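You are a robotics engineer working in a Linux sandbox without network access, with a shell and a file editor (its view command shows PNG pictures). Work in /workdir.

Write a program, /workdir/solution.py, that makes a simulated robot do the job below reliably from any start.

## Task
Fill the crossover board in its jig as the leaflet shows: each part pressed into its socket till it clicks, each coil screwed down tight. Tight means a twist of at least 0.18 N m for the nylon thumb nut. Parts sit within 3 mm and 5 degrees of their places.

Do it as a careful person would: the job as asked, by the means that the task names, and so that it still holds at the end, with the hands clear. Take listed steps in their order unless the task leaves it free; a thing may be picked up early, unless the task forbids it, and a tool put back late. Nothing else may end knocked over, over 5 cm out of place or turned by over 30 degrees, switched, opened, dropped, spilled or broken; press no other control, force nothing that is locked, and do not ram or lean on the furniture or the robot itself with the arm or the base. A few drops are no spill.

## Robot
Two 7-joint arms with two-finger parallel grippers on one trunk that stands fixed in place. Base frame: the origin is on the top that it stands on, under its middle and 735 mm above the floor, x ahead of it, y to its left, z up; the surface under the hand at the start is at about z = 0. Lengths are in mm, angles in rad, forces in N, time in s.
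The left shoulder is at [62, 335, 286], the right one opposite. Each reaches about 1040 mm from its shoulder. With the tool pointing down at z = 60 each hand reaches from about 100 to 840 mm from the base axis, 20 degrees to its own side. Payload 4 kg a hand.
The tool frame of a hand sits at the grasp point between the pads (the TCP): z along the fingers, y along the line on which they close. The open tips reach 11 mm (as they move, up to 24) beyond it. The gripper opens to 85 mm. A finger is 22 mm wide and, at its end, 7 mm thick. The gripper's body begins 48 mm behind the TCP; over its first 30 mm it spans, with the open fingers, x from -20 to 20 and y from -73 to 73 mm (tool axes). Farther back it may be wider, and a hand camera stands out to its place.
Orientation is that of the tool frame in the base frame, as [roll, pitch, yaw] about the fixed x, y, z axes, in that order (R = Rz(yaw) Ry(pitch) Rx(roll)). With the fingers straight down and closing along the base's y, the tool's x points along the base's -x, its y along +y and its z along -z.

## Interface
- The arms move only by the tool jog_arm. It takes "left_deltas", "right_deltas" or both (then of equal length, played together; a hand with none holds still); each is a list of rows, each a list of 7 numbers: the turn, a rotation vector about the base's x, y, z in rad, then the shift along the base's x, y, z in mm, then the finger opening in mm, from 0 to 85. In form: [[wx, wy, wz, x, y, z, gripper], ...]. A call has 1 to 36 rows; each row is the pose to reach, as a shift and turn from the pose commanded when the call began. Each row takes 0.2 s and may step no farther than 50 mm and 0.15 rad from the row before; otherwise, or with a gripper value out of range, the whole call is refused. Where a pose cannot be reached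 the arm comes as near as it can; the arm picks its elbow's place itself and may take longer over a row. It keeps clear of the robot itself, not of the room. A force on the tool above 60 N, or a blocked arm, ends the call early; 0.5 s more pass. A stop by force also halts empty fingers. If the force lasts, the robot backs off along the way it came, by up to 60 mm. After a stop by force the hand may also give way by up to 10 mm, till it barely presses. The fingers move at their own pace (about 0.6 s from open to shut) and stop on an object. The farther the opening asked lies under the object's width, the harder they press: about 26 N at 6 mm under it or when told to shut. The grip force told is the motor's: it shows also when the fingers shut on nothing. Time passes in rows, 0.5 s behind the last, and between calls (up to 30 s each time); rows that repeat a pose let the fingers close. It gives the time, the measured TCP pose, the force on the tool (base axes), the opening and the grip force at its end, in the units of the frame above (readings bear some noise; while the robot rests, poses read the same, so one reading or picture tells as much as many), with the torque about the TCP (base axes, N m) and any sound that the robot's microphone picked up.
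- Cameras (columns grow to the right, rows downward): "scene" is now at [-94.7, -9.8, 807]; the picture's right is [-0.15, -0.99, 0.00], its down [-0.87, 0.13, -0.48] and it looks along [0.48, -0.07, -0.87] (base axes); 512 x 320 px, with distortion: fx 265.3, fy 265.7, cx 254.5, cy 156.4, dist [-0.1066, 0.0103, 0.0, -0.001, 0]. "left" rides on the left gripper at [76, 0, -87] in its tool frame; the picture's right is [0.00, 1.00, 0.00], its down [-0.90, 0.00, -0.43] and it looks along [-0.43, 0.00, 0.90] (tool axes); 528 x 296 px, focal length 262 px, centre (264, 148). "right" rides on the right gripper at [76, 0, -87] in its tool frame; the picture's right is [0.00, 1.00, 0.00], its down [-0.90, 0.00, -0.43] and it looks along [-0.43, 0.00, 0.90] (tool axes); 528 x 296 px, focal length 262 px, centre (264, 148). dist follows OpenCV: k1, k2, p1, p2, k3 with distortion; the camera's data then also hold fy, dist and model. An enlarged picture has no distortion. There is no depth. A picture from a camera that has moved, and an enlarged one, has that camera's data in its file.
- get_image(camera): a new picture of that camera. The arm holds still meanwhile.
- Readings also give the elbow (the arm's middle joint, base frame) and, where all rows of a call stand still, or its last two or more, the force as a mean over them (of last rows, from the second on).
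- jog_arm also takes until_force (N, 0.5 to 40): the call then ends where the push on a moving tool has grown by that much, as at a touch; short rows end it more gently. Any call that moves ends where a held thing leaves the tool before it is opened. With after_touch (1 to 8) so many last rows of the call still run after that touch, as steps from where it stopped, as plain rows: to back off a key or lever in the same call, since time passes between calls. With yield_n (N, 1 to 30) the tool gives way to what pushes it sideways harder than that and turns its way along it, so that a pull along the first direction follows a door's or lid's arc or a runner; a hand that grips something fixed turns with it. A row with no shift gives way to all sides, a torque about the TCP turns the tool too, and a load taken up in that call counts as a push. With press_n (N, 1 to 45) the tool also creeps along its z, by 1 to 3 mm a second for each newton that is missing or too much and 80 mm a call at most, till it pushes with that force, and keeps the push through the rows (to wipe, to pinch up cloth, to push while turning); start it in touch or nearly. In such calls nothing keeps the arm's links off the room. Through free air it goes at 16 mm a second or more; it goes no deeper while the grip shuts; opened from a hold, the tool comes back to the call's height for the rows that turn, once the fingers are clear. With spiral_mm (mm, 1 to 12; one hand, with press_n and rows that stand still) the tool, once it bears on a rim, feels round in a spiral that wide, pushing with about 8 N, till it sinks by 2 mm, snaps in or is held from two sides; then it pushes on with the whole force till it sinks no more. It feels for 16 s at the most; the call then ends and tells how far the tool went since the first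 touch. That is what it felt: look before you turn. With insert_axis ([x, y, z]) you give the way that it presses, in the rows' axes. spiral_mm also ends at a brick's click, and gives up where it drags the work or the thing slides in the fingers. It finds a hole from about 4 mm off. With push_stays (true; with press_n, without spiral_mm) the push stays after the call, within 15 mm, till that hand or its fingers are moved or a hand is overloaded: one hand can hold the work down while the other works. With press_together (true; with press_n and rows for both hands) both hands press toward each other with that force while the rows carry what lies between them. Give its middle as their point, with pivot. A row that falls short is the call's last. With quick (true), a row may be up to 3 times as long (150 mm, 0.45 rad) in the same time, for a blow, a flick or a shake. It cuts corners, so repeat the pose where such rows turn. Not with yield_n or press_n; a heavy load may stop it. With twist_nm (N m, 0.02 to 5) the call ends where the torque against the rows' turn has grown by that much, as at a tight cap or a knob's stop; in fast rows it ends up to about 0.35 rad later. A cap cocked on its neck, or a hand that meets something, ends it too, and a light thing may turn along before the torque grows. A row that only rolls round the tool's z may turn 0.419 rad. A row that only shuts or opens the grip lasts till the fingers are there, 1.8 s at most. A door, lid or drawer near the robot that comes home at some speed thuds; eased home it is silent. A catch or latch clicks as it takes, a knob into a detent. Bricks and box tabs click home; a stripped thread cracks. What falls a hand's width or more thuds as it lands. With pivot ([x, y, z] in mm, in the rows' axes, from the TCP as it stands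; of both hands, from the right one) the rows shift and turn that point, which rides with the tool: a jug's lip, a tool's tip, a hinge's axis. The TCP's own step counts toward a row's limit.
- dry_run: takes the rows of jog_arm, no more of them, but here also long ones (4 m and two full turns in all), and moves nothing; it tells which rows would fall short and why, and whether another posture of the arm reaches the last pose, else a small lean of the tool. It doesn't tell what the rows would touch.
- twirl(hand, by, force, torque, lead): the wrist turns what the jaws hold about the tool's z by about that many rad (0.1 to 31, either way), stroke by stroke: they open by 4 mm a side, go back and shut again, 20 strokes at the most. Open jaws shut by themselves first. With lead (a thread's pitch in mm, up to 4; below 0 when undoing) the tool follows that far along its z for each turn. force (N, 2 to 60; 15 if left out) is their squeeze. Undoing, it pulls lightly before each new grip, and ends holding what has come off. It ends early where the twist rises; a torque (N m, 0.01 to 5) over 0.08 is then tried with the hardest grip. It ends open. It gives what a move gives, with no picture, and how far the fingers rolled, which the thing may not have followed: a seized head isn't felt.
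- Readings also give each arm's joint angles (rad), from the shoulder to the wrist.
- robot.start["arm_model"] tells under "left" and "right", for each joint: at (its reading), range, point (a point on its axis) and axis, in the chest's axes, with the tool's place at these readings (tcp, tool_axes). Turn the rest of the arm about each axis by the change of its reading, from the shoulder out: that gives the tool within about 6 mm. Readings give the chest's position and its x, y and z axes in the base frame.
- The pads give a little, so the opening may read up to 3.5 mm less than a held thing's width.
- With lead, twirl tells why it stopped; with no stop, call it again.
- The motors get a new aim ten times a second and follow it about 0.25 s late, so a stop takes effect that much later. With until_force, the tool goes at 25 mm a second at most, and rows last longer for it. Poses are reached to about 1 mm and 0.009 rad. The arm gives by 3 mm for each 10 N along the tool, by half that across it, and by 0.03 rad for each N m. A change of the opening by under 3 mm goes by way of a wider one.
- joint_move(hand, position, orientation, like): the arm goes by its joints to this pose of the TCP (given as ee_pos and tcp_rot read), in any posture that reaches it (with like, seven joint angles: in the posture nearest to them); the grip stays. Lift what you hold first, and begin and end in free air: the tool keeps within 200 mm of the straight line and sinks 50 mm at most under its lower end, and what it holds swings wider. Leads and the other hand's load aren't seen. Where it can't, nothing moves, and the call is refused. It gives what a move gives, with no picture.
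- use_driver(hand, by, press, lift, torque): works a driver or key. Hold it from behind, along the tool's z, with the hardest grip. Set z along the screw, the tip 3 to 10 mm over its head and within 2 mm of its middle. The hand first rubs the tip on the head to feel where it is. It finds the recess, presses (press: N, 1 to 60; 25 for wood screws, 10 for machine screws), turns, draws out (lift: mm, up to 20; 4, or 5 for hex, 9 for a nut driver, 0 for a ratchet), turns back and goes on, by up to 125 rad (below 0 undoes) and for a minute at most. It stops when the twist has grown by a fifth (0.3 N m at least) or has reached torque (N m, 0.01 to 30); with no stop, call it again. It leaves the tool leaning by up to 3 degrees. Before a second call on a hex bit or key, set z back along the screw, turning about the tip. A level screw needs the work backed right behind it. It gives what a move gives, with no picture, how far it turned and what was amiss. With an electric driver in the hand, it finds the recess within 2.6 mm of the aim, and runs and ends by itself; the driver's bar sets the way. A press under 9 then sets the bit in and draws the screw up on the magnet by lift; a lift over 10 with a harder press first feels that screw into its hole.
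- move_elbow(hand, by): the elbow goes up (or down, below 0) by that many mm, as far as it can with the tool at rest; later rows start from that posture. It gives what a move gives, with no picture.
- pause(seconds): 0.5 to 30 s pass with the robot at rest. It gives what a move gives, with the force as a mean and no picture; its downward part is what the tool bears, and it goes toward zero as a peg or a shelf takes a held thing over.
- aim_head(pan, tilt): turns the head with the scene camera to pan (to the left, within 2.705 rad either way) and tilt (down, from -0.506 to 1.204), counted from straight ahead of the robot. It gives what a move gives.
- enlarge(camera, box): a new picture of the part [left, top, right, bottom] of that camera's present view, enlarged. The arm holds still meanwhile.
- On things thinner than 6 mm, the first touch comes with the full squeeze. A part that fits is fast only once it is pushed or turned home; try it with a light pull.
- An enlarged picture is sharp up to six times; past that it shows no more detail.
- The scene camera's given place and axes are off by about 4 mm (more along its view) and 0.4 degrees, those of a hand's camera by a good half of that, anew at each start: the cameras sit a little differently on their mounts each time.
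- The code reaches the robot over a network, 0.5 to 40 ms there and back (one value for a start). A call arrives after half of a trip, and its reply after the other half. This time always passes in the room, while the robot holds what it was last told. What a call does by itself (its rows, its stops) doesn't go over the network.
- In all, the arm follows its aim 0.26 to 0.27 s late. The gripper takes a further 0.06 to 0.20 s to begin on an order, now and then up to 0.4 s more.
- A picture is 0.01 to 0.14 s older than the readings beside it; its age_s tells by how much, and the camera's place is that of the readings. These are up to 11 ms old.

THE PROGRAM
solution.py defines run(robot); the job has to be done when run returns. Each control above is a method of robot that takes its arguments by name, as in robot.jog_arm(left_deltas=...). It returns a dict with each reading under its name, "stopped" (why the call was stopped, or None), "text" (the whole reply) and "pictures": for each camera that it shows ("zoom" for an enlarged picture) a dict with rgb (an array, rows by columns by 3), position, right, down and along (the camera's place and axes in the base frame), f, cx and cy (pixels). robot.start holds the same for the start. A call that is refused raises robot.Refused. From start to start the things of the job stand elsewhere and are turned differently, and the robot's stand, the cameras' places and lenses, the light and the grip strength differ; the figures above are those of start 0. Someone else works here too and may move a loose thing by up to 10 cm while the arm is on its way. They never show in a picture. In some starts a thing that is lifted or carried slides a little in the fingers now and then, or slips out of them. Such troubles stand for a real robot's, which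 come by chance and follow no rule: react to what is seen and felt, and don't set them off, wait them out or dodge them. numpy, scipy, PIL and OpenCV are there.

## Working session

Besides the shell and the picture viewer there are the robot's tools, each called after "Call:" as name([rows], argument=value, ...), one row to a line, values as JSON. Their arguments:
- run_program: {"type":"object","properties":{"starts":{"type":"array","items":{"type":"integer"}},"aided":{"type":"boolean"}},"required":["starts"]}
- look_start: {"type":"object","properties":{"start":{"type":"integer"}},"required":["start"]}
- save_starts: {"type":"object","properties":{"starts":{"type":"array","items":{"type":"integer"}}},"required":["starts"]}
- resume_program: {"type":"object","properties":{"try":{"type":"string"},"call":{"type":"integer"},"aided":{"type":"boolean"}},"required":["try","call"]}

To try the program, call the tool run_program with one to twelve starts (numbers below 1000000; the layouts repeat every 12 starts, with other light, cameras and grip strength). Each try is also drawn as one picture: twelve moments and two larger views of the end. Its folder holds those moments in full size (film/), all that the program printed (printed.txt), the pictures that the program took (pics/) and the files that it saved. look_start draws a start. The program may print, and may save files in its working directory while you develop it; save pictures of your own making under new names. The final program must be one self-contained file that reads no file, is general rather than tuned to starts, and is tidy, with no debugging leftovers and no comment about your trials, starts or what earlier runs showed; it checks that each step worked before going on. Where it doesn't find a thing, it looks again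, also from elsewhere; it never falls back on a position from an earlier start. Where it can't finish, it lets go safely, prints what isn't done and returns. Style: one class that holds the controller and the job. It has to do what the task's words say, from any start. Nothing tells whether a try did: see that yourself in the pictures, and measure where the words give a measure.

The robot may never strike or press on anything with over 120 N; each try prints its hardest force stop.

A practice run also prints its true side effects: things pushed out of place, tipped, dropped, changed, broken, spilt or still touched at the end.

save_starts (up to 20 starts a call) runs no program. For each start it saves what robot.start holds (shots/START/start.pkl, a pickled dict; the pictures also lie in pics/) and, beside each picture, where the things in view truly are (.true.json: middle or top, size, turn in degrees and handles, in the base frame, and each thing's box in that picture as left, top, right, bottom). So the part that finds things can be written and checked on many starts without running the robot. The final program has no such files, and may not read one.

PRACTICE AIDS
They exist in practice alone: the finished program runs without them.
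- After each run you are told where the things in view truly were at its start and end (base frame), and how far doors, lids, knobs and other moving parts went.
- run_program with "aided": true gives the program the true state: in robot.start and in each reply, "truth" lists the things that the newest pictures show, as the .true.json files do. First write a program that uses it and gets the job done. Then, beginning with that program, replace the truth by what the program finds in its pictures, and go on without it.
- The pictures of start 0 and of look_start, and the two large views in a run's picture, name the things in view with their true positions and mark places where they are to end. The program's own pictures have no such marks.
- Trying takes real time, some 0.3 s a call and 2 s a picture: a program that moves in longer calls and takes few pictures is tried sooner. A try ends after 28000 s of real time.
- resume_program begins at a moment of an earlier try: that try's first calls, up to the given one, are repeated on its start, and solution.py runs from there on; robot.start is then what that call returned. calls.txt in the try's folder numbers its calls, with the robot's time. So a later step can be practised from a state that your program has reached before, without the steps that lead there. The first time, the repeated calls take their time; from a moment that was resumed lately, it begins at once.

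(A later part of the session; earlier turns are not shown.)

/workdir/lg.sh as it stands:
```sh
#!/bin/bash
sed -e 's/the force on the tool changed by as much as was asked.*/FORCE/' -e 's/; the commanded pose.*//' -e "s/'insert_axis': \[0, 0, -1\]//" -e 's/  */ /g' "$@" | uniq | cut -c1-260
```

Call:
run_program(starts=[40,41,42,43,45,46,47,48,49,50,51], aided=true)

```text
start 40: the program ran to its end; ended at 2084 s after 1219 calls; force stops 0; side effects: none; picture: runs/022_start40/film.png
truly, at the start (base frame, mm): large copper coil middle [412.0, 164.0, 12.0], turned -30.0 degrees; medium copper coil middle [433.0, 272.0, 10.0], turned 43.0 degrees; small copper coil middle [47.0, 134.0, 9.0], turned -78.0 degrees; blue capacitor middle [310.0, 343.0, 10.0], turned -8.0 degrees; ceramic resistor middle [73.0, 196.0, 6.0], turned -114.0 degrees; yellow capacitor middle [285.0, -541.0, 9.0], turned -116.0 degrees; ceramic resistor middle [424.0, 67.0, 6.0], turned -23.0 degrees; yellow capacitor middle [437.0, 4.0, 12.0], turned 175.0 degrees; blue capacitor middle [316.0, -592.0, 10.0], turned -76.0 degrees; green terminal block middle [302.0, -283.0, 7.0], turned -104.0 degrees; red capacitor middle [459.0, 55.0, 6.0], turned -105.0 degrees; plug-in fuse middle [183.0, -208.0, 5.0], turned -129.0 degrees; grey terminal block middle [467.0, -66.0, 7.0], turned 127.0 degrees; red capacitor middle [276.0, 287.0, 10.0], turned -179.0 degrees; grey terminal block middle [436.0, 377.0, 7.0], turned 37.0 degrees; nylon thumb nut middle [144.0, -204.0, 7.0], turned -40.0 degrees
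truly, at the end (base frame, mm): large copper coil middle [372.0, -33.0, 26.0], turned -33.0 degrees; medium copper coil middle [372.0, -120.0, 24.0], turned -6.0 degrees; small copper coil middle [371.0, -206.0, 22.0], turned -150.0 degrees; blue capacitor middle [315.0, -6.0, 35.0], turned -90.0 degrees; ceramic resistor middle [315.0, -44.0, 26.0], turned -90.0 degrees; yellow capacitor middle [315.0, -196.0, 32.0], turned -90.0 degrees; ceramic resistor middle [315.0, -158.0, 26.0], turned -90.0 degrees; ceramic resistor middle [315.0, -120.0, 26.0], turned 90.0 degrees; yellow capacitor middle [315.0, -82.0, 32.0], turned 90.0 degrees; blue capacitor middle [315.0, -234.0, 35.0], turned 90.0 degrees; green terminal block middle [267.0, -10.0, 26.0], turned 90.0 degrees; red capacitor middle [267.0, -55.0, 28.0], turned 90.0 degrees; plug-in fuse middle [267.0, -99.0, 26.0], turned 90.0 degrees; grey terminal block middle [267.0, -142.0, 26.0], turned 90.0 degrees; red capacitor middle [267.0, -187.0, 28.0], turned 90.0 degrees; grey terminal block middle [267.0, -230.0, 26.0], turned -90.0 degrees
Trouble at 1443 s: the blue capacitor slipped out of the right hand.
solution.py:2061: RuntimeWarning: invalid value encountered in arccos
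  T=t.T; name=t.name; log(f"  {self.now['time']:.0f} #{Dbg.n} pick {name} {g.hand} {t.place.round()} c{g.cost:.1f} tilt{np.degrees(np.arccos(-(T@g.T)[2,2])):.0f} play{(g.opening-g.width)/2:.0f} {'XYZ'[np.abs(g.T[:3,1]).argmax()]} grip{g.T[:3,3]} z{g.T[:3,2]}")
sim 2083.7 real 3151 cpu 252 MB 322

start 41: the program ran to its end; ended at 2354 s after 1398 calls; force stops 0; side effects: none; picture: runs/022_start41/film.png
truly, at the start (base frame, mm): large copper coil middle [303.0, 315.0, 12.0], turned -35.0 degrees; medium copper coil middle [399.0, 332.0, 10.0], turned -74.0 degrees; small copper coil middle [414.0, 39.0, 9.0], turned -125.0 degrees; blue capacitor middle [444.0, -149.0, 10.0], turned 99.0 degrees; ceramic resistor middle [141.0, -79.0, 6.0], turned 118.0 degrees; yellow capacitor middle [454.0, -434.0, 9.0], turned -49.0 degrees; ceramic resistor middle [475.0, 227.0, 6.0], turned -80.0 degrees; yellow capacitor middle [149.0, -160.0, 15.0], turned 112.0 degrees; blue capacitor middle [43.0, -495.0, 10.0], turned 134.0 degrees; green terminal block middle [382.0, -338.0, 7.0], turned 137.0 degrees; red capacitor middle [184.0, -175.0, 6.0], turned -146.0 degrees; plug-in fuse middle [406.0, -551.0, 5.0], turned -166.0 degrees; grey terminal block middle [203.0, -256.0, 7.0], turned 87.0 degrees; red capacitor middle [70.0, 44.0, 6.0], turned -34.0 degrees; grey terminal block middle [441.0, 118.0, 7.0], turned 22.0 degrees; nylon thumb nut middle [430.0, -497.0, 7.0], turned -96.0 degrees
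truly, at the end (base frame, mm): large copper coil middle [372.0, -83.0, 26.0], turned -64.0 degrees; medium copper coil middle [372.0, -170.0, 24.0], turned -145.0 degrees; small copper coil middle [372.0, -256.0, 22.0], turned -142.0 degrees; blue capacitor middle [315.0, -285.0, 35.0], turned -90.0 degrees; ceramic resistor middle [316.0, -94.0, 26.0], turned 90.0 degrees; yellow capacitor middle [315.0, -246.0, 32.0], turned 90.0 degrees; ceramic resistor middle [315.0, -170.0, 26.0], turned 90.0 degrees; ceramic resistor middle [315.0, -208.0, 26.0], turned 90.0 degrees; yellow capacitor middle [315.0, -132.0, 32.0], turned 90.0 degrees; blue capacitor middle [316.0, -56.0, 35.0], turned 90.0 degrees; green terminal block middle [267.0, -60.0, 26.0], turned 90.0 degrees; red capacitor middle [267.0, -104.0, 28.0], turned 90.0 degrees; plug-in fuse middle [267.0, -149.0, 26.0], turned -90.0 degrees; grey terminal block middle [267.0, -280.0, 26.0], turned 90.0 degrees; red capacitor middle [267.0, -236.0, 28.0], turned 90.0 degrees; grey terminal block middle [267.0, -192.0, 26.0], turned -90.0 degrees
Trouble at 176 s: the left hand closed to 37 mm on a width of 46 mm.
Trouble at 227 s: the medium coil slipped out of the left hand.
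Trouble at 261 s: the medium coil slipped out of the left hand.
Trouble at 317 s: the medium coil slipped out of the left hand.
Giving up a step: a thumb nut's coil isn't on its stud.
Trouble at 1401 s: the yellow capacitor isn't where it was.
Not done: the medium coil at [57.  0.] on the board.
Not done: the thumb nut at [57.  0.] on the board.
sim 2354.2 real 3518 cpu 356 MB 304

start 42: the program ran to its end; ended at 2449 s after 1452 calls; force stops 0; side effects: none; picture: runs/022_start42/film.png
truly, at the start (base frame, mm): large copper coil middle [430.0, 61.0, 12.0], turned -155.0 degrees; medium copper coil middle [448.0, 223.0, 10.0], turned 140.0 degrees; small copper coil middle [161.0, -137.0, 9.0], turned -36.0 degrees; blue capacitor middle [351.0, 287.0, 10.0], turned 11.0 degrees; ceramic resistor middle [75.0, 125.0, 6.0], turned -46.0 degrees; yellow capacitor middle [462.0, -430.0, 9.0], turned 127.0 degrees; ceramic resistor middle [392.0, 145.0, 6.0], turned 174.0 degrees; ceramic resistor middle [441.0, -257.0, 6.0], turned 73.0 degrees; yellow capacitor middle [148.0, 236.0, 9.0], turned -110.0 degrees; blue capacitor middle [365.0, -392.0, 10.0], turned -75.0 degrees; green terminal block middle [164.0, -221.0, 7.0], turned -114.0 degrees; red capacitor middle [277.0, 7.0, 6.0], turned 178.0 degrees; plug-in fuse middle [373.0, -489.0, 5.0], turned -103.0 degrees; red capacitor middle [431.0, 133.0, 6.0], turned -107.0 degrees; grey terminal block middle [388.0, 217.0, 7.0], turned -49.0 degrees; nylon thumb nut middle [445.0, -301.0, 7.0], turned -169.0 degrees
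truly, at the end (base frame, mm): large copper coil middle [373.0, -82.0, 26.0], turned 176.0 degrees; medium copper coil middle [372.0, -170.0, 24.0], turned 90.0 degrees; small copper coil middle [372.0, -255.0, 22.0], turned -13.0 degrees; blue capacitor middle [315.0, -284.0, 35.0], turned -90.0 degrees; ceramic resistor middle [315.0, -170.0, 26.0], turned 90.0 degrees; yellow capacitor middle [315.0, -246.0, 32.0], turned 90.0 degrees; ceramic resistor middle [315.0, -94.0, 26.0], turned 90.0 degrees; ceramic resistor middle [315.0, -208.0, 26.0], turned -90.0 degrees; yellow capacitor middle [315.0, -132.0, 32.0], turned 90.0 degrees; blue capacitor middle [315.0, -56.0, 35.0], turned 90.0 degrees; green terminal block middle [267.0, -60.0, 26.0], turned 90.0 degrees; red capacitor middle [267.0, -236.0, 28.0], turned -90.0 degrees; grey terminal block middle [267.0, -280.0, 26.0], turned -90.0 degrees; red capacitor middle [267.0, -104.0, 28.0], turned -90.0 degrees; grey terminal block middle [267.0, -192.0, 26.0], turned -90.0 degrees; nylon thumb nut middle [372.0, -170.0, 41.0], turned -140.0 degrees
Trouble at 881 s: jog_arm was refused: row 1 steps farther than a row can; nothing moved.
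Giving up a step: no thumb nut is to be found.
Not done: the thumb nut at [ 57. -85.] on the board.
sim 2449.4 real 3668 cpu 301 MB 502

start 43: the program ran to its end; ended at 2199 s after 1198 calls; force stops 0; side effects: none; picture: runs/022_start43/film.png
truly, at the start (base frame, mm): large copper coil middle [439.0, 63.0, 12.0], turned -152.0 degrees; medium copper coil middle [49.0, 104.0, 10.0], turned 100.0 degrees; small copper coil middle [435.0, 243.0, 9.0], turned 171.0 degrees; blue capacitor middle [119.0, 76.0, 10.0], turned -127.0 degrees; ceramic resistor middle [456.0, -35.0, 6.0], turned -109.0 degrees; yellow capacitor middle [98.0, -224.0, 9.0], turned 144.0 degrees; ceramic resistor middle [434.0, 357.0, 6.0], turned 72.0 degrees; ceramic resistor middle [387.0, -461.0, 6.0], turned 134.0 degrees; yellow capacitor middle [376.0, 231.0, 9.0], turned -178.0 degrees; green terminal block middle [408.0, -517.0, 7.0], turned 37.0 degrees; red capacitor middle [329.0, 273.0, 6.0], turned -62.0 degrees; plug-in fuse middle [468.0, -351.0, 5.0], turned -101.0 degrees; grey terminal block middle [212.0, -281.0, 7.0], turned 66.0 degrees; red capacitor middle [146.0, -50.0, 6.0], turned -69.0 degrees; grey terminal block middle [311.0, 302.0, 7.0], turned 25.0 degrees; nylon thumb nut middle [191.0, -140.0, 7.0], turned 78.0 degrees
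truly, at the end (base frame, mm): large copper coil middle [372.0, -83.0, 26.0], turned -179.0 degrees; medium copper coil middle [373.0, -170.0, 24.0], turned 39.0 degrees; small copper coil middle [372.0, -256.0, 22.0], turned 117.0 degrees; blue capacitor middle [289.0, -619.0, 10.0], turned 136.0 degrees; ceramic resistor middle [315.0, -171.0, 26.0], turned 90.0 degrees; yellow capacitor middle [315.0, -247.0, 32.0], turned -90.0 degrees; ceramic resistor middle [315.0, -95.0, 26.0], turned 90.0 degrees; ceramic resistor middle [315.0, -209.0, 26.0], turned 90.0 degrees; yellow capacitor middle [315.0, -133.0, 32.0], turned -90.0 degrees; blue capacitor middle [315.0, -57.0, 35.0], turned -90.0 degrees; green terminal block middle [267.0, -61.0, 26.0], turned 89.0 degrees; red capacitor middle [267.0, -105.0, 28.0], turned 90.0 degrees; plug-in fuse middle [267.0, -148.0, 26.0], turned -90.0 degrees; grey terminal block middle [267.0, -193.0, 26.0], turned -90.0 degrees; red capacitor middle [267.0, -237.0, 28.0], turned 90.0 degrees; grey terminal block middle [267.0, -281.0, 26.0], turned 90.0 degrees
solution.py:2061: RuntimeWarning: invalid value encountered in arccos
  T=t.T; name=t.name; log(f"  {self.now['time']:.0f} #{Dbg.n} pick {name} {g.hand} {t.place.round()} c{g.cost:.1f} tilt{np.degrees(np.arccos(-(T@g.T)[2,2])):.0f} play{(g.opening-g.width)/2:.0f} {'XYZ'[np.abs(g.T[:3,1]).argmax()]} grip{g.T[:3,3]} z{g.T[:3,2]}")
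Trouble at 1840 s: the right hand can't bring the blue capacitor to its place.
Trouble at 1840 s: there is no free spot for the blue capacitor.
Trouble at 1840 s: there is no free spot for the blue capacitor.
Trouble at 1840 s: there is no free spot for the blue capacitor.
Trouble at 1873 s: the blue capacitor slipped out of the right hand.
Not done: the blue capacitor at [   0. -114.] on the board.
sim 2198.7 real 3361 cpu 242 MB 304

start 45: the program ran to its end; ended at 3562 s after 2366 calls; force stops 0; side effects: xo nut2 on the floor; picture: runs/022_start45/film.png
truly, at the start (base frame, mm): large copper coil middle [381.0, 238.0, 12.0], turned 131.0 degrees; medium copper coil middle [17.0, 155.0, 10.0], turned 143.0 degrees; small copper coil middle [399.0, -239.0, 9.0], turned -27.0 degrees; blue capacitor middle [163.0, 230.0, 10.0], turned 92.0 degrees; ceramic resistor middle [153.0, -39.0, 6.0], turned 140.0 degrees; yellow capacitor middle [96.0, -270.0, 9.0], turned -86.0 degrees; ceramic resistor middle [358.0, -31.0, 6.0], turned -12.0 degrees; yellow capacitor middle [124.0, 78.0, 9.0], turned -155.0 degrees; blue capacitor middle [303.0, -496.0, 10.0], turned 138.0 degrees; green terminal block middle [442.0, -586.0, 7.0], turned 112.0 degrees; red capacitor middle [365.0, 118.0, 6.0], turned -169.0 degrees; plug-in fuse middle [396.0, -307.0, 5.0], turned -38.0 degrees; grey terminal block middle [311.0, -600.0, 7.0], turned -77.0 degrees; red capacitor middle [152.0, -116.0, 6.0], turned -176.0 degrees; grey terminal block middle [327.0, -35.0, 7.0], turned -93.0 degrees; nylon thumb nut middle [68.0, -565.0, 7.0], turned -123.0 degrees
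truly, at the end (base frame, mm): large copper coil middle [322.0, -133.0, 26.0], turned 71.0 degrees; medium copper coil middle [322.0, -221.0, 24.0], turned 80.0 degrees; small copper coil middle [322.0, -305.0, 22.0], turned -27.0 degrees; blue capacitor middle [265.0, -107.0, 35.0], turned -90.0 degrees; ceramic resistor middle [265.0, -145.0, 26.0], turned 90.0 degrees; yellow capacitor middle [292.0, -443.0, 14.0], turned 16.0 degrees; ceramic resistor middle [265.0, -221.0, 26.0], turned 90.0 degrees; ceramic resistor middle [265.0, -259.0, 26.0], turned 90.0 degrees; yellow capacitor middle [265.0, -297.0, 32.0], turned 90.0 degrees; blue capacitor middle [265.0, -335.0, 35.0], turned 90.0 degrees; green terminal block middle [217.0, -111.0, 26.0], turned 90.0 degrees; red capacitor middle [217.0, -155.0, 28.0], turned 90.0 degrees; plug-in fuse middle [217.0, -199.0, 26.0], turned 90.0 degrees; grey terminal block middle [217.0, -331.0, 26.0], turned 90.0 degrees; red capacitor middle [217.0, -287.0, 28.0], turned 90.0 degrees; grey terminal block middle [217.0, -243.0, 26.0], turned -90.0 degrees
Trouble at 105 s: the large coil isn't where it was.
Trouble at 459 s: jog_arm was refused: row 1 steps farther than a row can; nothing moved.
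Trouble at 525 s: the thumb nut doesn't find its way in.
Trouble at 576 s: the left hand doesn't reach its pose.
Trouble at 658 s: the thumb nut doesn't find its way in.
Trouble at 705 s: the thumb nut slipped out of the left hand.
Trouble at 845 s: jog_arm was refused: row 1 steps farther than a row can; nothing moved.
Giving up a step: no thumb nut is to be found.
Giving up a step: no thumb nut is to be found.
Trouble at 2718 s: the left hand was stopped: stopped in row 4 (left hand): the arm was blocked (hand on something outside); the commanded pose is now the measured one.
Trouble at 2719 s: there is no free spot for the yellow capacitor.
Trouble at 2722 s: there is no free spot for the yellow capacitor.
Trouble at 2725 s: there is no free spot for the yellow capacitor.
Trouble at 2760 s: the yellow capacitor slipped out of the right hand.
Trouble at 3470 s: the grey terminal block isn't where it was.
Not done: the thumb nut at [57. 88.] on the board.
Not done: the thumb nut at [57.  0.] on the board.
Not done: the thumb nut at [ 57. -85.] on the board.
Not done: the yellow capacitor at [ 0. 38.] on the board.
sim 3561.8 real 5259 cpu 725 MB 529

start 46: the program ran to its end; ended at 2045 s after 1147 calls; force stops 0; side effects: none; picture: runs/022_start46/film.png
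truly, at the start (base frame, mm): large copper coil middle [130.0, 7.0, 12.0], turned -47.0 degrees; medium copper coil middle [335.0, 321.0, 10.0], turned 175.0 degrees; small copper coil middle [411.0, 83.0, 9.0], turned 112.0 degrees; blue capacitor middle [356.0, 165.0, 10.0], turned 89.0 degrees; ceramic resistor middle [180.0, 255.0, 11.0], turned 0.0 degrees; ceramic resistor middle [422.0, 220.0, 6.0], turned 36.0 degrees; ceramic resistor middle [389.0, -319.0, 6.0], turned 115.0 degrees; yellow capacitor middle [268.0, 321.0, 9.0], turned -170.0 degrees; blue capacitor middle [459.0, -375.0, 10.0], turned -158.0 degrees; green terminal block middle [337.0, -344.0, 7.0], turned -90.0 degrees; red capacitor middle [148.0, -145.0, 6.0], turned -88.0 degrees; plug-in fuse middle [396.0, -394.0, 5.0], turned -114.0 degrees; grey terminal block middle [312.0, -282.0, 7.0], turned 171.0 degrees; red capacitor middle [380.0, 254.0, 6.0], turned 11.0 degrees; grey terminal block middle [448.0, 120.0, 7.0], turned -90.0 degrees; nylon thumb nut middle [453.0, -534.0, 7.0], turned 171.0 degrees
truly, at the end (base frame, mm): large copper coil middle [372.0, -33.0, 26.0], turned -50.0 degrees; medium copper coil middle [372.0, -121.0, 24.0], turned 121.0 degrees; small copper coil middle [371.0, -206.0, 22.0], turned 71.0 degrees; blue capacitor middle [315.0, -7.0, 35.0], turned 90.0 degrees; ceramic resistor middle [315.0, -159.0, 26.0], turned 90.0 degrees; yellow capacitor middle [315.0, -197.0, 32.0], turned 90.0 degrees; ceramic resistor middle [315.0, -45.0, 26.0], turned 90.0 degrees; ceramic resistor middle [315.0, -121.0, 26.0], turned -90.0 degrees; yellow capacitor middle [315.0, -82.0, 32.0], turned 90.0 degrees; blue capacitor middle [315.0, -235.0,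 35.0], turned 90.0 degrees; green terminal block middle [267.0, -10.0, 26.0], turned 90.0 degrees; red capacitor middle [267.0, -187.0, 28.0], turned 90.0 degrees; plug-in fuse middle [267.0, -99.0, 26.0], turned 90.0 degrees; grey terminal block middle [267.0, -230.0, 26.0], turned 90.0 degrees; red capacitor middle [267.0, -55.0, 28.0], turned 90.0 degrees; grey terminal block middle [267.0, -142.0, 26.0], turned 90.0 degrees
sim 2044.7 real 3146 cpu 236 MB 304

start 47: the program ran to its end; ended at 2809 s after 1798 calls; force stops 0; side effects: none; picture: runs/022_start47/film.png
truly, at the start (base frame, mm): large copper coil middle [256.0, 285.0, 12.0], turned 77.0 degrees; medium copper coil middle [417.0, 261.0, 10.0], turned 94.0 degrees; small copper coil middle [453.0, 28.0, 9.0], turned 144.0 degrees; blue capacitor middle [191.0, -230.0, 10.0], turned -90.0 degrees; ceramic resistor middle [439.0, -193.0, 6.0], turned 174.0 degrees; yellow capacitor middle [451.0, -331.0, 9.0], turned 54.0 degrees; ceramic resistor middle [191.0, 44.0, 6.0], turned -141.0 degrees; ceramic resistor middle [195.0, -385.0, 6.0], turned 82.0 degrees; yellow capacitor middle [404.0, -37.0, 9.0], turned 159.0 degrees; blue capacitor middle [181.0, -274.0, 10.0], turned 147.0 degrees; green terminal block middle [407.0, -722.0, 7.0], turned -129.0 degrees; red capacitor middle [190.0, -65.0, 6.0], turned -102.0 degrees; grey terminal block middle [149.0, -368.0, 7.0], turned 168.0 degrees; red capacitor middle [175.0, -148.0, 6.0], turned 114.0 degrees; grey terminal block middle [108.0, 188.0, 7.0], turned 3.0 degrees; nylon thumb nut middle [454.0, -491.0, 7.0], turned -176.0 degrees
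truly, at the end (base frame, mm): large copper coil middle [372.0, -132.0, 26.0], turned 31.0 degrees; medium copper coil middle [371.0, -221.0, 24.0], turned 44.0 degrees; small copper coil middle [372.0, -305.0, 22.0], turned 157.0 degrees; blue capacitor middle [315.0, -106.0, 35.0], turned -90.0 degrees; ceramic resistor middle [315.0, -220.0, 26.0], turned 90.0 degrees; yellow capacitor middle [315.0, -182.0, 32.0], turned 90.0 degrees; ceramic resistor middle [315.0, -258.0, 26.0], turned 90.0 degrees; ceramic resistor middle [315.0, -144.0, 26.0], turned 90.0 degrees; yellow capacitor middle [315.0, -296.0, 32.0], turned -90.0 degrees; blue capacitor middle [315.0, -334.0, 35.0], turned -90.0 degrees; green terminal block middle [267.0, -110.0, 26.0], turned -90.0 degrees; red capacitor middle [267.0, -155.0, 28.0], turned 90.0 degrees; grey terminal block middle [267.0, -242.0, 26.0], turned 90.0 degrees; red capacitor middle [267.0, -287.0, 28.0], turned 90.0 degrees; grey terminal block middle [267.0, -330.0, 26.0], turned 90.0 degrees; nylon thumb nut middle [372.0, -220.0, 44.0], turned 1.0 degrees
Trouble at 558 s: jog_arm was refused: row 1 steps farther than a row can; nothing moved.
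Trouble at 624 s: the thumb nut doesn't find its way in.
Trouble at 680 s: the left hand doesn't reach its pose.
Trouble at 747 s: the thumb nut doesn't find its way in.
Giving up a step: no thumb nut is to be found.
Trouble at 1291 s: the left hand met something 9 mm before its grip.
Trouble at 1739 s: the red capacitor has slid too far for a handover.
Trouble at 2426 s: the grey terminal block has slid too far for a handover.
Trouble at 2602 s: the grey terminal block slipped out of the left hand.
Not done: the thumb nut at [57.  0.] on the board.
Not done: the thumb nut at [ 57. -85.] on the board.
sim 2809.1 real 4282 cpu 501 MB 516

start 48: the program ran to its end; ended at 2118 s after 1246 calls; force stops 0; side effects: none; picture: runs/022_start48/film.png
truly, at the start (base frame, mm): large copper coil middle [388.0, 143.0, 12.0], turned 136.0 degrees; medium copper coil middle [460.0, 303.0, 10.0], turned 170.0 degrees; small copper coil middle [428.0, 71.0, 9.0], turned 0.0 degrees; blue capacitor middle [144.0, -213.0, 10.0], turned -98.0 degrees; ceramic resistor middle [225.0, 277.0, 6.0], turned 73.0 degrees; yellow capacitor middle [202.0, -271.0, 9.0], turned 84.0 degrees; ceramic resistor middle [155.0, -81.0, 6.0], turned -53.0 degrees; ceramic resistor middle [151.0, -323.0, 6.0], turned 168.0 degrees; yellow capacitor middle [189.0, 143.0, 9.0], turned 177.0 degrees; blue capacitor middle [291.0, -328.0, 15.0], turned -87.0 degrees; green terminal block middle [424.0, -450.0, 7.0], turned 1.0 degrees; red capacitor middle [387.0, 299.0, 6.0], turned -113.0 degrees; plug-in fuse middle [190.0, -187.0, 5.0], turned 54.0 degrees; grey terminal block middle [468.0, -132.0, 7.0], turned -78.0 degrees; red capacitor middle [456.0, 193.0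, 6.0], turned 89.0 degrees; grey terminal block middle [221.0, -105.0, 7.0], turned 95.0 degrees
truly, at the end (base frame, mm): large copper coil middle [373.0, -81.0, 26.0], turned 105.0 degrees; medium copper coil middle [372.0, -170.0, 24.0], turned 101.0 degrees; small copper coil middle [372.0, -254.0, 22.0], turned -26.0 degrees; blue capacitor middle [315.0, -284.0, 35.0], turned -90.0 degrees; ceramic resistor middle [316.0, -94.0, 26.0], turned -90.0 degrees; yellow capacitor middle [316.0, -246.0, 32.0], turned -90.0 degrees; ceramic resistor middle [316.0, -170.0, 26.0], turned -90.0 degrees; ceramic resistor middle [315.0, -208.0, 26.0], turned -90.0 degrees; yellow capacitor middle [316.0, -132.0, 32.0], turned 90.0 degrees; blue capacitor middle [316.0, -56.0, 35.0], turned -90.0 degrees; green terminal block middle [268.0, -60.0, 26.0], turned -90.0 degrees; red capacitor middle [267.0, -236.0, 28.0], turned 90.0 degrees; grey terminal block middle [267.0, -280.0, 26.0], turned 90.0 degrees; red capacitor middle [267.0, -104.0, 28.0], turned 90.0 degrees; grey terminal block middle [267.0, -192.0, 26.0], turned 90.0 degrees; nylon thumb nut middle [372.0, -255.0, 38.0], turned -94.0 degrees
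Trouble at 190 s: the medium coil doesn't find its way in.
Trouble at 1993 s: the grey terminal block slipped out of the left hand.
sim 2118.3 real 3207 cpu 247 MB 322

start 49: the program ran to its end; ended at 2317 s after 1293 calls; force stops 0; side effects: none; picture: runs/022_start49/film.png
truly, at the start (base frame, mm): large copper coil middle [436.0, 75.0, 12.0], turned 71.0 degrees; medium copper coil middle [375.0, 171.0, 10.0], turned 57.0 degrees; small copper coil middle [357.0, 271.0, 9.0], turned 52.0 degrees; blue capacitor middle [582.0, 54.0, 10.0], turned -11.0 degrees; ceramic resistor middle [190.0, -138.0, 6.0], turned -19.0 degrees; yellow capacitor middle [431.0, -575.0, 9.0], turned -1.0 degrees; ceramic resistor middle [233.0, 1.0, 6.0], turned -106.0 degrees; ceramic resistor middle [458.0, -224.0, 6.0], turned -145.0 degrees; yellow capacitor middle [131.0, -6.0, 9.0], turned -129.0 degrees; blue capacitor middle [291.0, -334.0, 10.0], turned 68.0 degrees; green terminal block middle [305.0, -641.0, 7.0], turned -19.0 degrees; red capacitor middle [137.0, -180.0, 6.0], turned 172.0 degrees; plug-in fuse middle [328.0, -347.0, 5.0], turned -161.0 degrees; grey terminal block middle [33.0, -454.0, 7.0], turned 0.0 degrees; red capacitor middle [154.0, 60.0, 6.0], turned 19.0 degrees; grey terminal block middle [462.0, 165.0, 7.0], turned -146.0 degrees
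truly, at the end (base frame, mm): large copper coil middle [372.0, -81.0, 26.0], turned 51.0 degrees; medium copper coil middle [371.0, -171.0, 24.0], turned 31.0 degrees; small copper coil middle [372.0, -255.0, 22.0], turned 117.0 degrees; blue capacitor middle [567.0, 86.0, 10.0], turned -102.0 degrees; ceramic resistor middle [315.0, -170.0, 26.0], turned 90.0 degrees; yellow capacitor middle [315.0, -246.0, 32.0], turned 90.0 degrees; ceramic resistor middle [315.0, -208.0, 26.0], turned -90.0 degrees; ceramic resistor middle [315.0, -94.0, 26.0], turned -90.0 degrees; yellow capacitor middle [315.0, -132.0, 32.0], turned 90.0 degrees; blue capacitor middle [315.0, -56.0, 35.0], turned 90.0 degrees; green terminal block middle [267.0, -60.0, 26.0], turned 90.0 degrees; red capacitor middle [267.0, -236.0, 28.0], turned 90.0 degrees; plug-in fuse middle [267.0, -148.0, 26.0], turned -90.0 degrees; grey terminal block middle [267.0, -280.0, 26.0], turned 90.0 degrees; red capacitor middle [267.0, -104.0, 28.0], turned 90.0 degrees; grey terminal block middle [267.0, -192.0, 26.0], turned 90.0 degrees
Trouble at 201 s: the small coil isn't where it was.
Trouble at 998 s: the right hand met something 5 mm before its grip.
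Trouble at 1374 s: the yellow capacitor has slid too far for a handover.
Trouble at 1830 s: there is no room to grip the blue capacitor.
Trouble at 1830 s: there is no room to grip the blue capacitor.
Trouble at 1830 s: there is no room to grip the blue capacitor.
Trouble at 1830 s: there is no room to grip the blue capacitor.
Not done: the blue capacitor at [   0. -114.] on the board.
sim 2317.1 real 3439 cpu 311 MB 308

start 50: the program ran to its end; ended at 2149 s after 1193 calls; force stops 0; side effects: none; picture: runs/022_start50/film.png
truly, at the start (base frame, mm): large copper coil middle [105.0, 79.0, 12.0], turned -168.0 degrees; medium copper coil middle [296.0, 390.0, 10.0], turned -34.0 degrees; small copper coil middle [452.0, -211.0, 9.0], turned 0.0 degrees; blue capacitor middle [150.0, 230.0, 10.0], turned -112.0 degrees; ceramic resistor middle [446.0, -10.0, 6.0], turned 125.0 degrees; yellow capacitor middle [436.0, -272.0, 12.0], turned -12.0 degrees; ceramic resistor middle [189.0, 288.0, 6.0], turned -16.0 degrees; ceramic resistor middle [373.0, -427.0, 6.0], turned 180.0 degrees; yellow capacitor middle [464.0, 75.0, 9.0], turned -114.0 degrees; blue capacitor middle [258.0, -534.0, 10.0], turned 177.0 degrees; green terminal block middle [486.0, -476.0, 7.0], turned -85.0 degrees; red capacitor middle [463.0, 145.0, 6.0], turned 118.0 degrees; plug-in fuse middle [396.0, -355.0, 5.0], turned 68.0 degrees; grey terminal block middle [153.0, -78.0, 7.0], turned -45.0 degrees; red capacitor middle [408.0, 160.0, 6.0], turned -17.0 degrees; grey terminal block middle [479.0, 239.0, 7.0], turned -121.0 degrees
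truly, at the end (base frame, mm): large copper coil middle [372.0, -32.0, 26.0], turned 148.0 degrees; medium copper coil middle [372.0, -120.0, 24.0], turned -114.0 degrees; small copper coil middle [372.0, -205.0, 22.0], turned 11.0 degrees; blue capacitor middle [315.0, -6.0, 35.0], turned 90.0 degrees; ceramic resistor middle [316.0, -120.0, 26.0], turned -90.0 degrees; yellow capacitor middle [315.0, -196.0, 32.0], turned -90.0 degrees; ceramic resistor middle [316.0, -158.0, 26.0], turned -90.0 degrees; ceramic resistor middle [316.0, -44.0, 26.0], turned -90.0 degrees; yellow capacitor middle [315.0, -82.0, 32.0], turned 90.0 degrees; blue capacitor middle [316.0, -234.0, 35.0], turned -90.0 degrees; green terminal block middle [267.0, -10.0, 26.0], turned -90.0 degrees; red capacitor middle [267.0, -54.0, 28.0], turned 90.0 degrees; plug-in fuse middle [267.0, -98.0, 26.0], turned 90.0 degrees; grey terminal block middle [267.0, -230.0, 26.0], turned 90.0 degrees; red capacitor middle [267.0, -186.0, 28.0], turned 90.0 degrees; grey terminal block middle [267.0, -142.0, 26.0], turned -90.0 degrees
Trouble at 1369 s: the yellow capacitor has slid too far for a handover.
Trouble at 1604 s: the blue capacitor can't be handed over.
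sim 2149.3 real 3157 cpu 258 MB 308

start 51: the program ran to its end; ended at 2152 s after 1189 calls; force stops 0; side effects: none; picture: runs/022_start51/film.png
truly, at the start (base frame, mm): large copper coil middle [91.0, -60.0, 12.0], turned 2.0 degrees; medium copper coil middle [-20.0, 125.0, 10.0], turned -125.0 degrees; small copper coil middle [360.0, 108.0, 9.0], turned -26.0 degrees; blue capacitor middle [440.0, 144.0, 10.0], turned -145.0 degrees; ceramic resistor middle [124.0, -160.0, 6.0], turned -70.0 degrees; yellow capacitor middle [147.0, -283.0, 9.0], turned -176.0 degrees; ceramic resistor middle [331.0, 339.0, 6.0], turned 116.0 degrees; ceramic resistor middle [310.0, -609.0, 6.0], turned 69.0 degrees; yellow capacitor middle [261.0, 127.0, 9.0], turned 115.0 degrees; blue capacitor middle [350.0, -352.0, 10.0], turned 166.0 degrees; green terminal block middle [368.0, -487.0, 7.0], turned -80.0 degrees; red capacitor middle [389.0, -103.0, 6.0], turned 149.0 degrees; plug-in fuse middle [446.0, -542.0, 5.0], turned -149.0 degrees; grey terminal block middle [104.0, -194.0, 7.0], turned -118.0 degrees; red capacitor middle [385.0, 169.0, 6.0], turned 178.0 degrees; grey terminal block middle [324.0, 243.0, 7.0], turned 111.0 degrees
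truly, at the end (base frame, mm): large copper coil middle [322.0, -83.0, 26.0], turned 23.0 degrees; medium copper coil middle [321.0, -170.0, 24.0], turned 163.0 degrees; small copper coil middle [321.0, -255.0, 22.0], turned -70.0 degrees; blue capacitor middle [265.0, -285.0, 35.0], turned -90.0 degrees; ceramic resistor middle [265.0, -94.0, 26.0], turned -90.0 degrees; yellow capacitor middle [265.0, -246.0, 32.0], turned 90.0 degrees; ceramic resistor middle [265.0, -208.0, 26.0], turned -90.0 degrees; ceramic resistor middle [265.0, -170.0, 26.0], turned -90.0 degrees; yellow capacitor middle [265.0, -132.0, 32.0], turned 90.0 degrees; blue capacitor middle [265.0, -56.0, 35.0], turned -90.0 degrees; green terminal block middle [217.0, -60.0, 26.0], turned 90.0 degrees; red capacitor middle [217.0, -237.0, 28.0], turned -90.0 degrees; plug-in fuse middle [446.0, -542.0, 5.0], turned -149.0 degrees; grey terminal block middle [217.0, -192.0, 26.0], turned -90.0 degrees; red capacitor middle [217.0, -105.0, 28.0], turned -90.0 degrees; grey terminal block middle [217.0, -280.0, 26.0], turned 91.0 degrees
Trouble at 1827 s: there is no room to grip the fuse.
Trouble at 1827 s: there is no room to grip the fuse.
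Trouble at 1827 s: there is no room to grip the fuse.
Trouble at 1827 s: there is no room to grip the fuse.
Not done: the fuse at [-48.  22.] on the board.
sim 2151.7 real 3163 cpu 268 MB 322
```

```bash
cd /workdir
for s in 42 45 47; do echo == $s; grep -B9 -m1 "refused" runs/022_start$s/log.txt | bash lg.sh; done; echo; grep -A48 -m1 "INSTALL medium" runs/022_start41/log.txt | bash lg.sh
```

```text
== 42
 797 examine white [ 411. -562. 10.] [0] ['thumb nut q0.63 s83 c0.67 w133 [ 404.3 -560.4 7. ] up[0. 0. 1.]']
 797 #323 pick thumb nut right [ 404. -560. 7.] c0.4 tilt0 play5 X grip[-0. 0. 18.26] z[ 0. -0. -1.]
 in right d[-0.72 -0.13 -0.65] r[0.2 0.11 0.06]
 closed right 23.6 23.5 20.2 [-0.4, 0.2, -0.7]
 held thumb nut q0.40 s23 c0.05 w58 1 vs prior (tool) [ 0.02 0.12 -0.49] [ 0.16 1.15 -9.86] 
 827 #343 jog_arm right {'until_force': 4} F[0.9, -0.4, 0.9] p[372.0, -254.4, 62.2] op23.3 ["stopped in row 9 (right hand): FORCE
 height d[ 0.44 -0.32 6.06] r[ 0.09 -0.16 -0.04] [0.9, -0.4, 0.9]
 ['install', 'mount_nut', 'run_nut_down', 'jog', 'call', 'call']
>> Trouble at 881 s: jog_arm was refused: row 1 steps farther than a row can; nothing moved.
== 45
 380 examine white [ 420. -175. 7.] [0] ['thumb nut q0.65 s86 c0.64 w132 [ 419.5 -176. 7. ] up[0. 0. 1.]']
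 380 #274 pick thumb nut left [ 420. -176. 7.] c0.0 tilt0 play5 X grip[ 0. -0. 18.25] z[-0. 0. -1.]
 in left d[-0.06 -0.37 0.98] r[-0.21 0.17 0. ]
 closed left 23.6 23.7 35.5 [0.1, -0.3, 0.3]
 held thumb nut q0.50 s26 c0.71 w53 1 vs prior (tool) [-0.07 0.08 -2.21] [ 0.11 1.52 -12.3 ] ERR[-0.35 0.54 -0.77]
 420 #297 jog_arm left {'until_force': 4} F[0.3, -1.9, 1.1] p[322.8, -133.1, 65.2] op23.2 ["stopped in row 10 (left hand): FORCE
 height d[ 0.72 -0.59 5.29] r[-0.12 -0.35 -0.14] [0.3, -1.9, 1.1]
 ['install', 'mount_nut', 'run_nut_down', 'jog', 'call', 'call']
>> Trouble at 459 s: jog_arm was refused: row 1 steps farther than a row can; nothing moved.
== 47
 489 examine orange [ 204. -565. 10.] [0] ['fuse q0.73 s67 c0.96 w93 [ 203.7 -564.2 4.5] up[0. 1. 0.]']
 489 #268 pick thumb nut right [ 165. -571. 7.] c1.7 tilt0 play5 X grip[-1.94 -7.24 18.25] z[ 0. 0. -1.]
 in right d[ 0.64 -0.99 0.86] r[ 0.09 -0.4 0.11]
 closed right 23.6 23.5 20.3 [0.1, -0.3, -0.1]
 held thumb nut q0.56 s31 c0.64 w56 1 vs prior (tool) [ 0.14 0.09 -0.27] [ 0.15 1.69 -16.15] ERR[ 0.13 -0.75 0. ]
 520 #290 jog_arm right {'until_force': 4} F[1.9, 0.9, -3.4] p[379.4, -219.9, 64.1] op23.5 ["stopped in row 10 (right hand): FORCE
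 height d[0.61 0.68 5.48] r[ 0.04 -0.06 0.2 ] [1.9, 0.9, -3.4]
 ['install', 'mount_nut', 'run_nut_down', 'jog', 'call', 'call']
>> Trouble at 558 s: jog_arm was refused: row 1 steps farther than a row can; nothing moved.

143 #109 real214 INSTALL medium coil [ 372. -170. 24.]
 157 examine coil [395. 339. 20.] [0] ['medium coil q0.60 s72 c0.98 w119 [398.8 331.8 10. ] up[0. 0. 1.]']
 157 #119 pick medium coil left [399. 332. 10.] c0.3 tilt12 play5 Y grip[ 0.06 0.02 14.72] z[-0.2 -0.05 -0.98]
 in left d[-0.72 -0.33 -0.71] r[-0.16 -0.09 0.24]
 closed left 45.8 37.0 0.1 [-0.9, 1.5, -0.8]
 ['install', 'fetch', 'pick_up', 'pick_up', 'close_on', 'close_on']
>> Trouble at 176 s: the left hand closed to 37 mm on a width of 46 mm.
 182 scan [399. 332. 10.] [('coil', [329.0, 370.0]), ('coil', [413.0, 75.0]), ('coil', [575.0, 362.0]), ('coil', [184.0, 55.0]), ('white', [316.0, 207.0]), ('grey', [491.0, 251.0])]
182 #137 real270 INSTALL medium coil [ 372. -170. 24.]
 188 examine coil [399. 332. 10.] [0] []
 197 examine coil [407. 47. 20.] [0] ['small coil q0.65 s78 c0.99 w119 [413.4 39.5 8.5] up[-0. 0. 1.]']
 206 examine coil [329. 370. 20.] [0] ['medium coil q0.61 s73 c1.00 w120 [327.9 379.1 10. ] up[0. 0. 1.]']
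 206 #161 pick medium coil left [328. 379. 10.] c0.3 tilt12 play5 Y grip[ 0.06 0.02 14.72] z[-0.2 -0.05 -0.98]
 in left d[-0.28 0.06 -0.08] r[-0.13 0.31 -0.1 ]
 closed left 45.8 45.5 37.4 [0.2, 0.2, 1.4]
 ['install', 'mount_coil', 'put_on_stud', 'hover', 'travel', 'travel', 'follow', 'jog', 'call', 'call']
>> Trouble at 227 s: the medium coil slipped out of the left hand.
 230 scan [335. 375. 0.] [('coil', [327.0, 390.0]), ('coil', [124.0, 108.0]), ('coil', [436.0, 143.0]), ('white', [318.0, 224.0]), ('white', [253.0, 259.0]), ('grey', [218.0, 243.0]), ('grey', [516.0, 357.0])]
230 #181 real336 INSTALL medium coil [ 372. -170. 24.]
 237 examine coil [327. 390. 20.] [0] ['medium coil q0.54 s65 c0.72 w119 [326.7 382.1 10. ] up[-0. 0. 1.]']
 237 #189 pick medium coil left [327. 382. 10.] c0.3 tilt12 play5 Y grip[ 0.06 0.02 14.72] z[-0.2 -0.05 -0.98]
 in left d[ 0.77 0.4 -0.43] r[-0.16 0.2 0.28]
 closed left 45.8 45.0 32.8 [0.1, -0.9, 0.5]
 ['install', 'mount_coil', 'put_on_stud', 'hover', 'travel', 'travel', 'follow', 'jog', 'call', 'call']
>> Trouble at 261 s: the medium coil slipped out of the left hand.
 273 scan [ 372. -169. 0.] [('coil', [374.0, -162.0]), ('coil', [84.0, -259.0]), ('white', [317.0, -430.0]), ('white', [248.0, -369.0]), ('grey', [293.0, -50.0]), ('grey', [294.0, -280.0]), ('grey', [427.0, -124.0]), ('grey', [230.0, -336.0]), ('grey', [293.0,
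273 #210 real395 INSTALL medium coil [ 372. -170. 24.]
 282 examine coil [ 374. -162. 20.] [13.8, 20.8] ['medium coil q0.65 s42 c1.00 w65 [ 372.2 -169.9 23.8] up[0. 0. 1.]']
 282 #218 pick medium coil left [ 372. -170. 24.] c0.4 tilt0 play5 X grip[ 0. -0. 15.] z[-0. 0. -1.]
 in left d[ 0.38 -0.4 -0.5 ] r[ 0.2 0.17 -0.15]
 closed left 45.8 46.2 30.2 [1.7, 0.5, 2.1]
 ['install', 'fetch', 'pick_up', 'pick_up', 'slide', 'jog', 'call', 'call']
>> Trouble at 317 s: the medium coil slipped out of the left hand.
317 #230 real453 INSTALL small coil [ 372. -255. 22.]
 323 examine coil [413. 75. 20.] [0] []
 323 #238 pick small coil left [413. 39. 9.] c0.1 tilt0 play5 X grip[-0. 0. 15.75] z[ 0. -0. -1.]
 in left d[ 0.7 -0.02 0.15] r[-0.27 -0.12 0.27]
 closed left 35.8 36.0 29.4 [0.4, -0.4, -0.4]
 held small coil q0.52 s29 c1.00 w56 1 vs prior (tool) [ 0.29 0.04 -0.39] [-0.01 -0.48 -0.44] ERR[-0.66 0.19 0.2 ]
 height d[ 0.39 -0.53 0.15] r[0.04 0.06 0.05] [-0.3, 0.9, 1.6]
 stands_out -0.5926566878167066 ERR[-0.04 0.96 0.34]
358 #261 real523 INSTALL thumb nut [372. -82. 45.]
 379 examine white [142. -81. 10.] [0] ['resistor q0.58 s68 c0.49 w116 [142.4 -81.8 5.5] up[-0. 1. -0.]']
 403 examine white [474. 230. 10.] [0] ['resistor q0.70 s78 c0.77 w112 [474.6 230.4 5.5] up[-0. 1. -0.]']
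 422 examine white [ 75. -439. 10.] [0] ['resistor q0.58 s65 c0.52 w112 [ 74.8 -439.6 5.5] up[ 0. 1. -0.]']
 436 examine white [ 453. -236. 10.] [0] ['thumb nut q0.63 s83 c0.68 w132 [ 447.9 -235.8 7. ] up[-0. -0. 1.]']
 447 examine grey [ 449. -212. 10.] [0] []
 456 examine grey [ 427. -221. 10.] [0] []
```

```bash
cd /workdir; echo == 43; grep -B14 -A22 -m1 "can't bring" runs/022_start43/log.txt | bash lg.sh; echo == 45;  grep -B14 -A24 -m1 "arm was blocked" runs/022_start45/log.txt | bash lg.sh | cut -c1-220; ls runs/022_start43/state* runs/022_start45/state* | xargs -n1 basename | tr '\n' ' '
```

```text
== 43
 1768 #916 jog_arm right {'press_n': 10, , 'spiral_mm': 3} F[-0.6, 1.0, 1.1] p[314.3, -56.9, 64.0] op19.5 ['the right tool went since the first touch: [-0.1, -1.1, -10.7]', 'heard: snap', 'stopped in row 3 (right hand): it sank and bears again, or is held from
 height d[-0.26 0.58 -4.41] r[-1.1 0.77 -0.47] [-0.6, 1.0, 1.1]
 1769 #917 jog_arm right {'press_n': 16, } F[-2.0, -2.8, 14.3] p[314.6, -56.3, 62.7] op19.5 []
 stands_out 0.5884597307064681 ERR[ 0.17 0.96 -0.19]
1773 #921 real2735 INSTALL blue capacitor [ 315. -284. 38.]
 1779 examine blue [121. 80. 10.] [0] ['blue capacitor q0.73 s100 c0.95 w136 [121. 77.8 10. ] up[-0. -1. -0.]']
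 1779 #929 pick blue capacitor left [121. 78. 10.] c2.5 tiltnan play5 X grip[ -0.34 -15.28 -12.16] z[0.02 1. 0.01]
 in left d[ 0.59 -0.43 -0.58] r[-0.38 -0.23 -0.15]
 closed left 20.0 19.6 19.6 [0.1, 0.4, -0.2]
 held blue capacitor q0.49 s53 c0.54 w108 2 vs prior (tool) [-0.14 -0.02 0.58] [ 7.23 -0.67 -0.2 ] ERR[ 0.08 -0.67 -0.25]
 in right d[ 0.79 -0.34 0.21] r[-0.04 -0. -0.18]
 closed right 20.0 19.8 19.0 [0.5, -0.5, -0.1]
 held blue capacitor q0.53 s84 c0.56 w159 3 vs prior (tool) [-0.03 -0.1 -0.32] [ 1.88 -0.91 -3.3 ] ERR[ 0.21 -0.3 0.22]
 ['install', 'plug_in', 'hover']
>> Trouble at 1840 s: the right hand can't bring the blue capacitor to its place.
 1840 set_aside right blue capacitor
>> Trouble at 1840 s: there is no free spot for the blue capacitor.
 1840 set_aside right blue capacitor
>> Trouble at 1840 s: there is no free spot for the blue capacitor.
 1840 set_aside right blue capacitor
>> Trouble at 1840 s: there is no free spot for the blue capacitor.
1840 #965 real2840 INSTALL fuse [ 267. -148. 29.]
 1860 examine orange [ 468. -349. 10.] [0] ['fuse q0.65 s67 c0.89 w102 [ 470.5 -351.6 4.5] up[-0. 1. -0.]']
 1860 #975 pick fuse right [ 471. -352. 5.] c3.4 tilt0 play5 X grip[ -0. 20.92 -13.5 ] z[ 0. -1. 0.]
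 ['install', 'fetch', 'pick_up', 'pick_up', 'travel', 'travel', 'follow', 'falls_short', 'call', 'call']
>> Trouble at 1873 s: the blue capacitor slipped out of the right hand.
 1874 #980 jog_arm right {} F[0.3, -0.3, -0.5] p[175.4, -667.0, 300.4] op29.4 ['heard: thud']
 1875 scan [ 223. -696. 0.] [('blue', [287.0, -619.0])]
1875 #985 real2901 INSTALL fuse [ 267. -148. 29.]
 1875 #985 pick fuse right [ 471. -352. 5.] c3.4 tilt0 play5 X grip[ -0. 20.92 -13.5 ] z[ 0. -1. 0.]
 in right d[0.22 0.19 0.94] r[-0.02 -0.17 0.3 ]
 closed right 20.0 19.9 21.9 [0.5, 1.1, -0.5]
 held fuse q0.79 s50 c0.96 w63 2 vs prior (tool) [ 0.32 0.03 -0.25] [ 0.09 -0.42 -0.2 ] ERR[ 0.2 0.06 -0.19]
 in left d[0.58 0.32 0.21] r[-0.17 -0.06 0.2 ]
 closed left 9.0 9.0 25.9 [0.3, 0.9, 0.2]
 held fuse q0.67 s39 c0.88 w57 3 vs prior (tool) [ 0.39 -0.11 0.06] [0.4 0.44 0. ] ERR[ 0.6 -0.17 -0.09]
 slid False d[ 0.84 0. -0.41] r[ 0.01 -0.98 -0.01] own-vs-all d[-0. 0. -0.18] r[-0.01 -0.46 0. ]
== 45
 held red capacitor q0.67 s44 c0.87 w66 3 vs prior (tool) [ 0.3 -0. -0.5] [-0.09 -1.18 -0.08] ERR[-0.02 0.14 0.48]
 slid False d[-1.02 0. 0.96] r[ 0.01 3.1 -0. ] own-vs-all d[ 0.66 -0.02 -0.55] r[ 0.01 -2.03 0.03]
 2651 #1770 jog_arm left {'until_force': 4} F[-2.5, 0.5, 1.1] p[217.3, -285.7, 55.4] op10.9 ["stopped in row 8 (left hand): FORCE
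 height d[-0.7 0.05 6.38] r[ 0.19 0.13 -0.18] [-2.5, 0.5, 1.1]
 2652 #1771 jog_arm left {'press_n': 16, } F[-4.1, 6.4, 14.8] p[217.2, -285.3, 53.9] op10.9 []
 2653 #1772 jog_arm left {'press_n': 16, , 'spiral_mm': 3} F[-1.1, -0.8, 0.7] p[217.1, -284.8, 50.4] op10.9 ['the left tool went since the first touch: [-0.1, 0.0, -1.3]', 'heard: snap', 'stopped in row 3 (left hand): it
 stands_out -0.036644830177959165 ERR[-0.05 0.07 -0.17]
2656 #1776 real3882 INSTALL yellow capacitor [ 265. -182. 35.]
 2678 examine coil [ 64. -259. 20.] [0] []
 2678 #1789 pick yellow capacitor right [ 96. -273. 9.] c1.7 tilt48 play5 X grip[ 0. 20.73 -20.77] z[-0. -0.67 0.74]
 in right d[ 0.88 0.16 -0.5 ] r[-0.16 0.39 0.3 ]
 closed right 32.0 32.0 29.1 [-0.2, -0.8, 0.3]
 held yellow capacitor q0.51 s56 c0.95 w111 2 vs prior (tool) [5.28 0.09 2.06] [ 0.18 26.94 0.14] ERR[0.08 0.34 0.49]
 2718 #1808 jog_arm left {} F[0.3, -0.1, 0.1] p[329.9, 141.4, 109.8] op26.0 ['the left wrist leant on something, up to 45 N', 'hardest press of base, trunk or arm so far: 44 N', 'stopped in row 4 (left hand): the arm was
 ['install', 'plug_in', 'hand_over', 'slide', 'jog']
>> Trouble at 2718 s: the left hand was stopped: stopped in row 4 (left hand): the arm was blocked (hand on something outside)
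 2719 #1809 jog_arm left {'until_force': 15} F[0.1, -0.1, 0.6] p[329.3, 147.6, 106.4] op26.0 ['the left wrist leant on something, up to 27 N', 'hardest press of base, trunk or arm so far: 44 N', 'stopped in row 3 (left h
 2719 set_aside right yellow capacitor
>> Trouble at 2719 s: there is no free spot for the yellow capacitor.
 2722 #1810 jog_arm left {'until_force': 15} F[0.5, 0.6, 2.7] p[330.2, 176.0, 100.6] op26.0 ['hardest press of base, trunk or arm so far: 44 N', "stopped in row 8 (left hand): FORCE
 2722 set_aside right yellow capacitor
>> Trouble at 2722 s: there is no free spot for the yellow capacitor.
 2725 #1811 jog_arm left {'until_force': 15} F[-1.0, -0.6, 3.6] p[330.3, 183.1, 99.6] op26.0 ['hardest press of base, trunk or arm so far: 44 N', "stopped in row 4 (left hand): FORCE
 2725 set_aside right yellow capacitor
>> Trouble at 2725 s: there is no free spot for the yellow capacitor.
2725 #1811 real3979 INSTALL yellow capacitor [ 265. -296. 35.]
 2731 #1813 jog_arm right {} F[-0.7, 0.8, -0.3] p[222.8, -695.8, 300.1] op32.0 ['hardest press of base, trunk or arm so far: 44 N']
 2732 #1814 move_elbow right {'hand': 'right', 'by': 14.50475979436078} F[1.1, 0.3, 0.4] p[223.4, -695.5, 299.9] op32.0 ['hardest press of base, trunk or arm so far: 44 N']
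 2738 #1816 jog_arm left {} F[-0.2, -0.2, 0.1] p[210.4, 86.1, 106.1] op26.0 ['hardest press of base, trunk or arm so far: 44 N']
 2742 #1820 jog_arm left {} F[0.7, 0.3, -0.5] p[127.8, 112.1, 114.0] op26.0 ['hardest press of base, trunk or arm so far: 44 N']
 2743 examine yellow [128. 80. 10.] [0] ['yellow capacitor q0.73 s102 c0.97 w139 [126.4 79.1 9. ] up[-0. 1. -0.]']
 2743 #1822 pick yellow capacitor right [126. 79. 9.] c0.2 tilt0 play5 X grip[-0. 15.63 -0. ] z[-0. -1. 0.]
 2759 #1824 jog_arm left {} F[-0.4, 0.0, -0.4] p[222.6, 695.5, 299.3] op26.0 ['hardest press of base, trunk or arm so far: 44 N']
 2760 #1825 move_elbow left {'hand': 'left', 'by': 19.839010010754237} F[-0.1, 0.4, 0.2] p[222.4, 695.0, 299.3] op26.0 ['hardest press of base, trunk or arm so far: 44 N']
 ['install', 'fetch', 'pick_up', 'pick_up', 'travel', 'travel', 'follow', 'falls_short', 'call', 'call']
>> Trouble at 2760 s: the yellow capacitor slipped out of the right hand.
 2762 #1828 jog_arm right {} F[0.0, -1.0, 0.8] p[179.1, -670.5, 304.9] op42.0 ['heard: thud', 'hardest press of base, trunk or arm so far: 44 N']
 2763 scan [ 226. -701. 0.] [('yellow', [294.0, -453.0]), ('grey', [339.0, -583.0])]
state0074.pkl state0123.pkl state0149.pkl state0189.pkl state0261.pkl state0310.pkl state0400.pkl state0451.pkl state0499.pkl state0557.pkl state0651.pkl state0710.pkl state0761.pkl state0860.pkl state0921.pkl state0965.pkl state0985.pkl state1034.pkl state1087.pkl state1151.pkl state0073.pkl state0094.pkl state0144.pkl state0177.pkl state0211.pkl state0308.pkl state0347.pkl state0382.pkl state0416.pkl state0446.pkl state0503.pkl state1014.pkl state1441.pkl state1511.pkl state1570.pkl state1654.pkl state1715.pkl state1776.pkl state1811.pkl state1833.pkl state1882.pkl state1942.pkl state2055.pkl state2130.pkl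 state2214.pkl state2284.pkl state2305.pkl 
```

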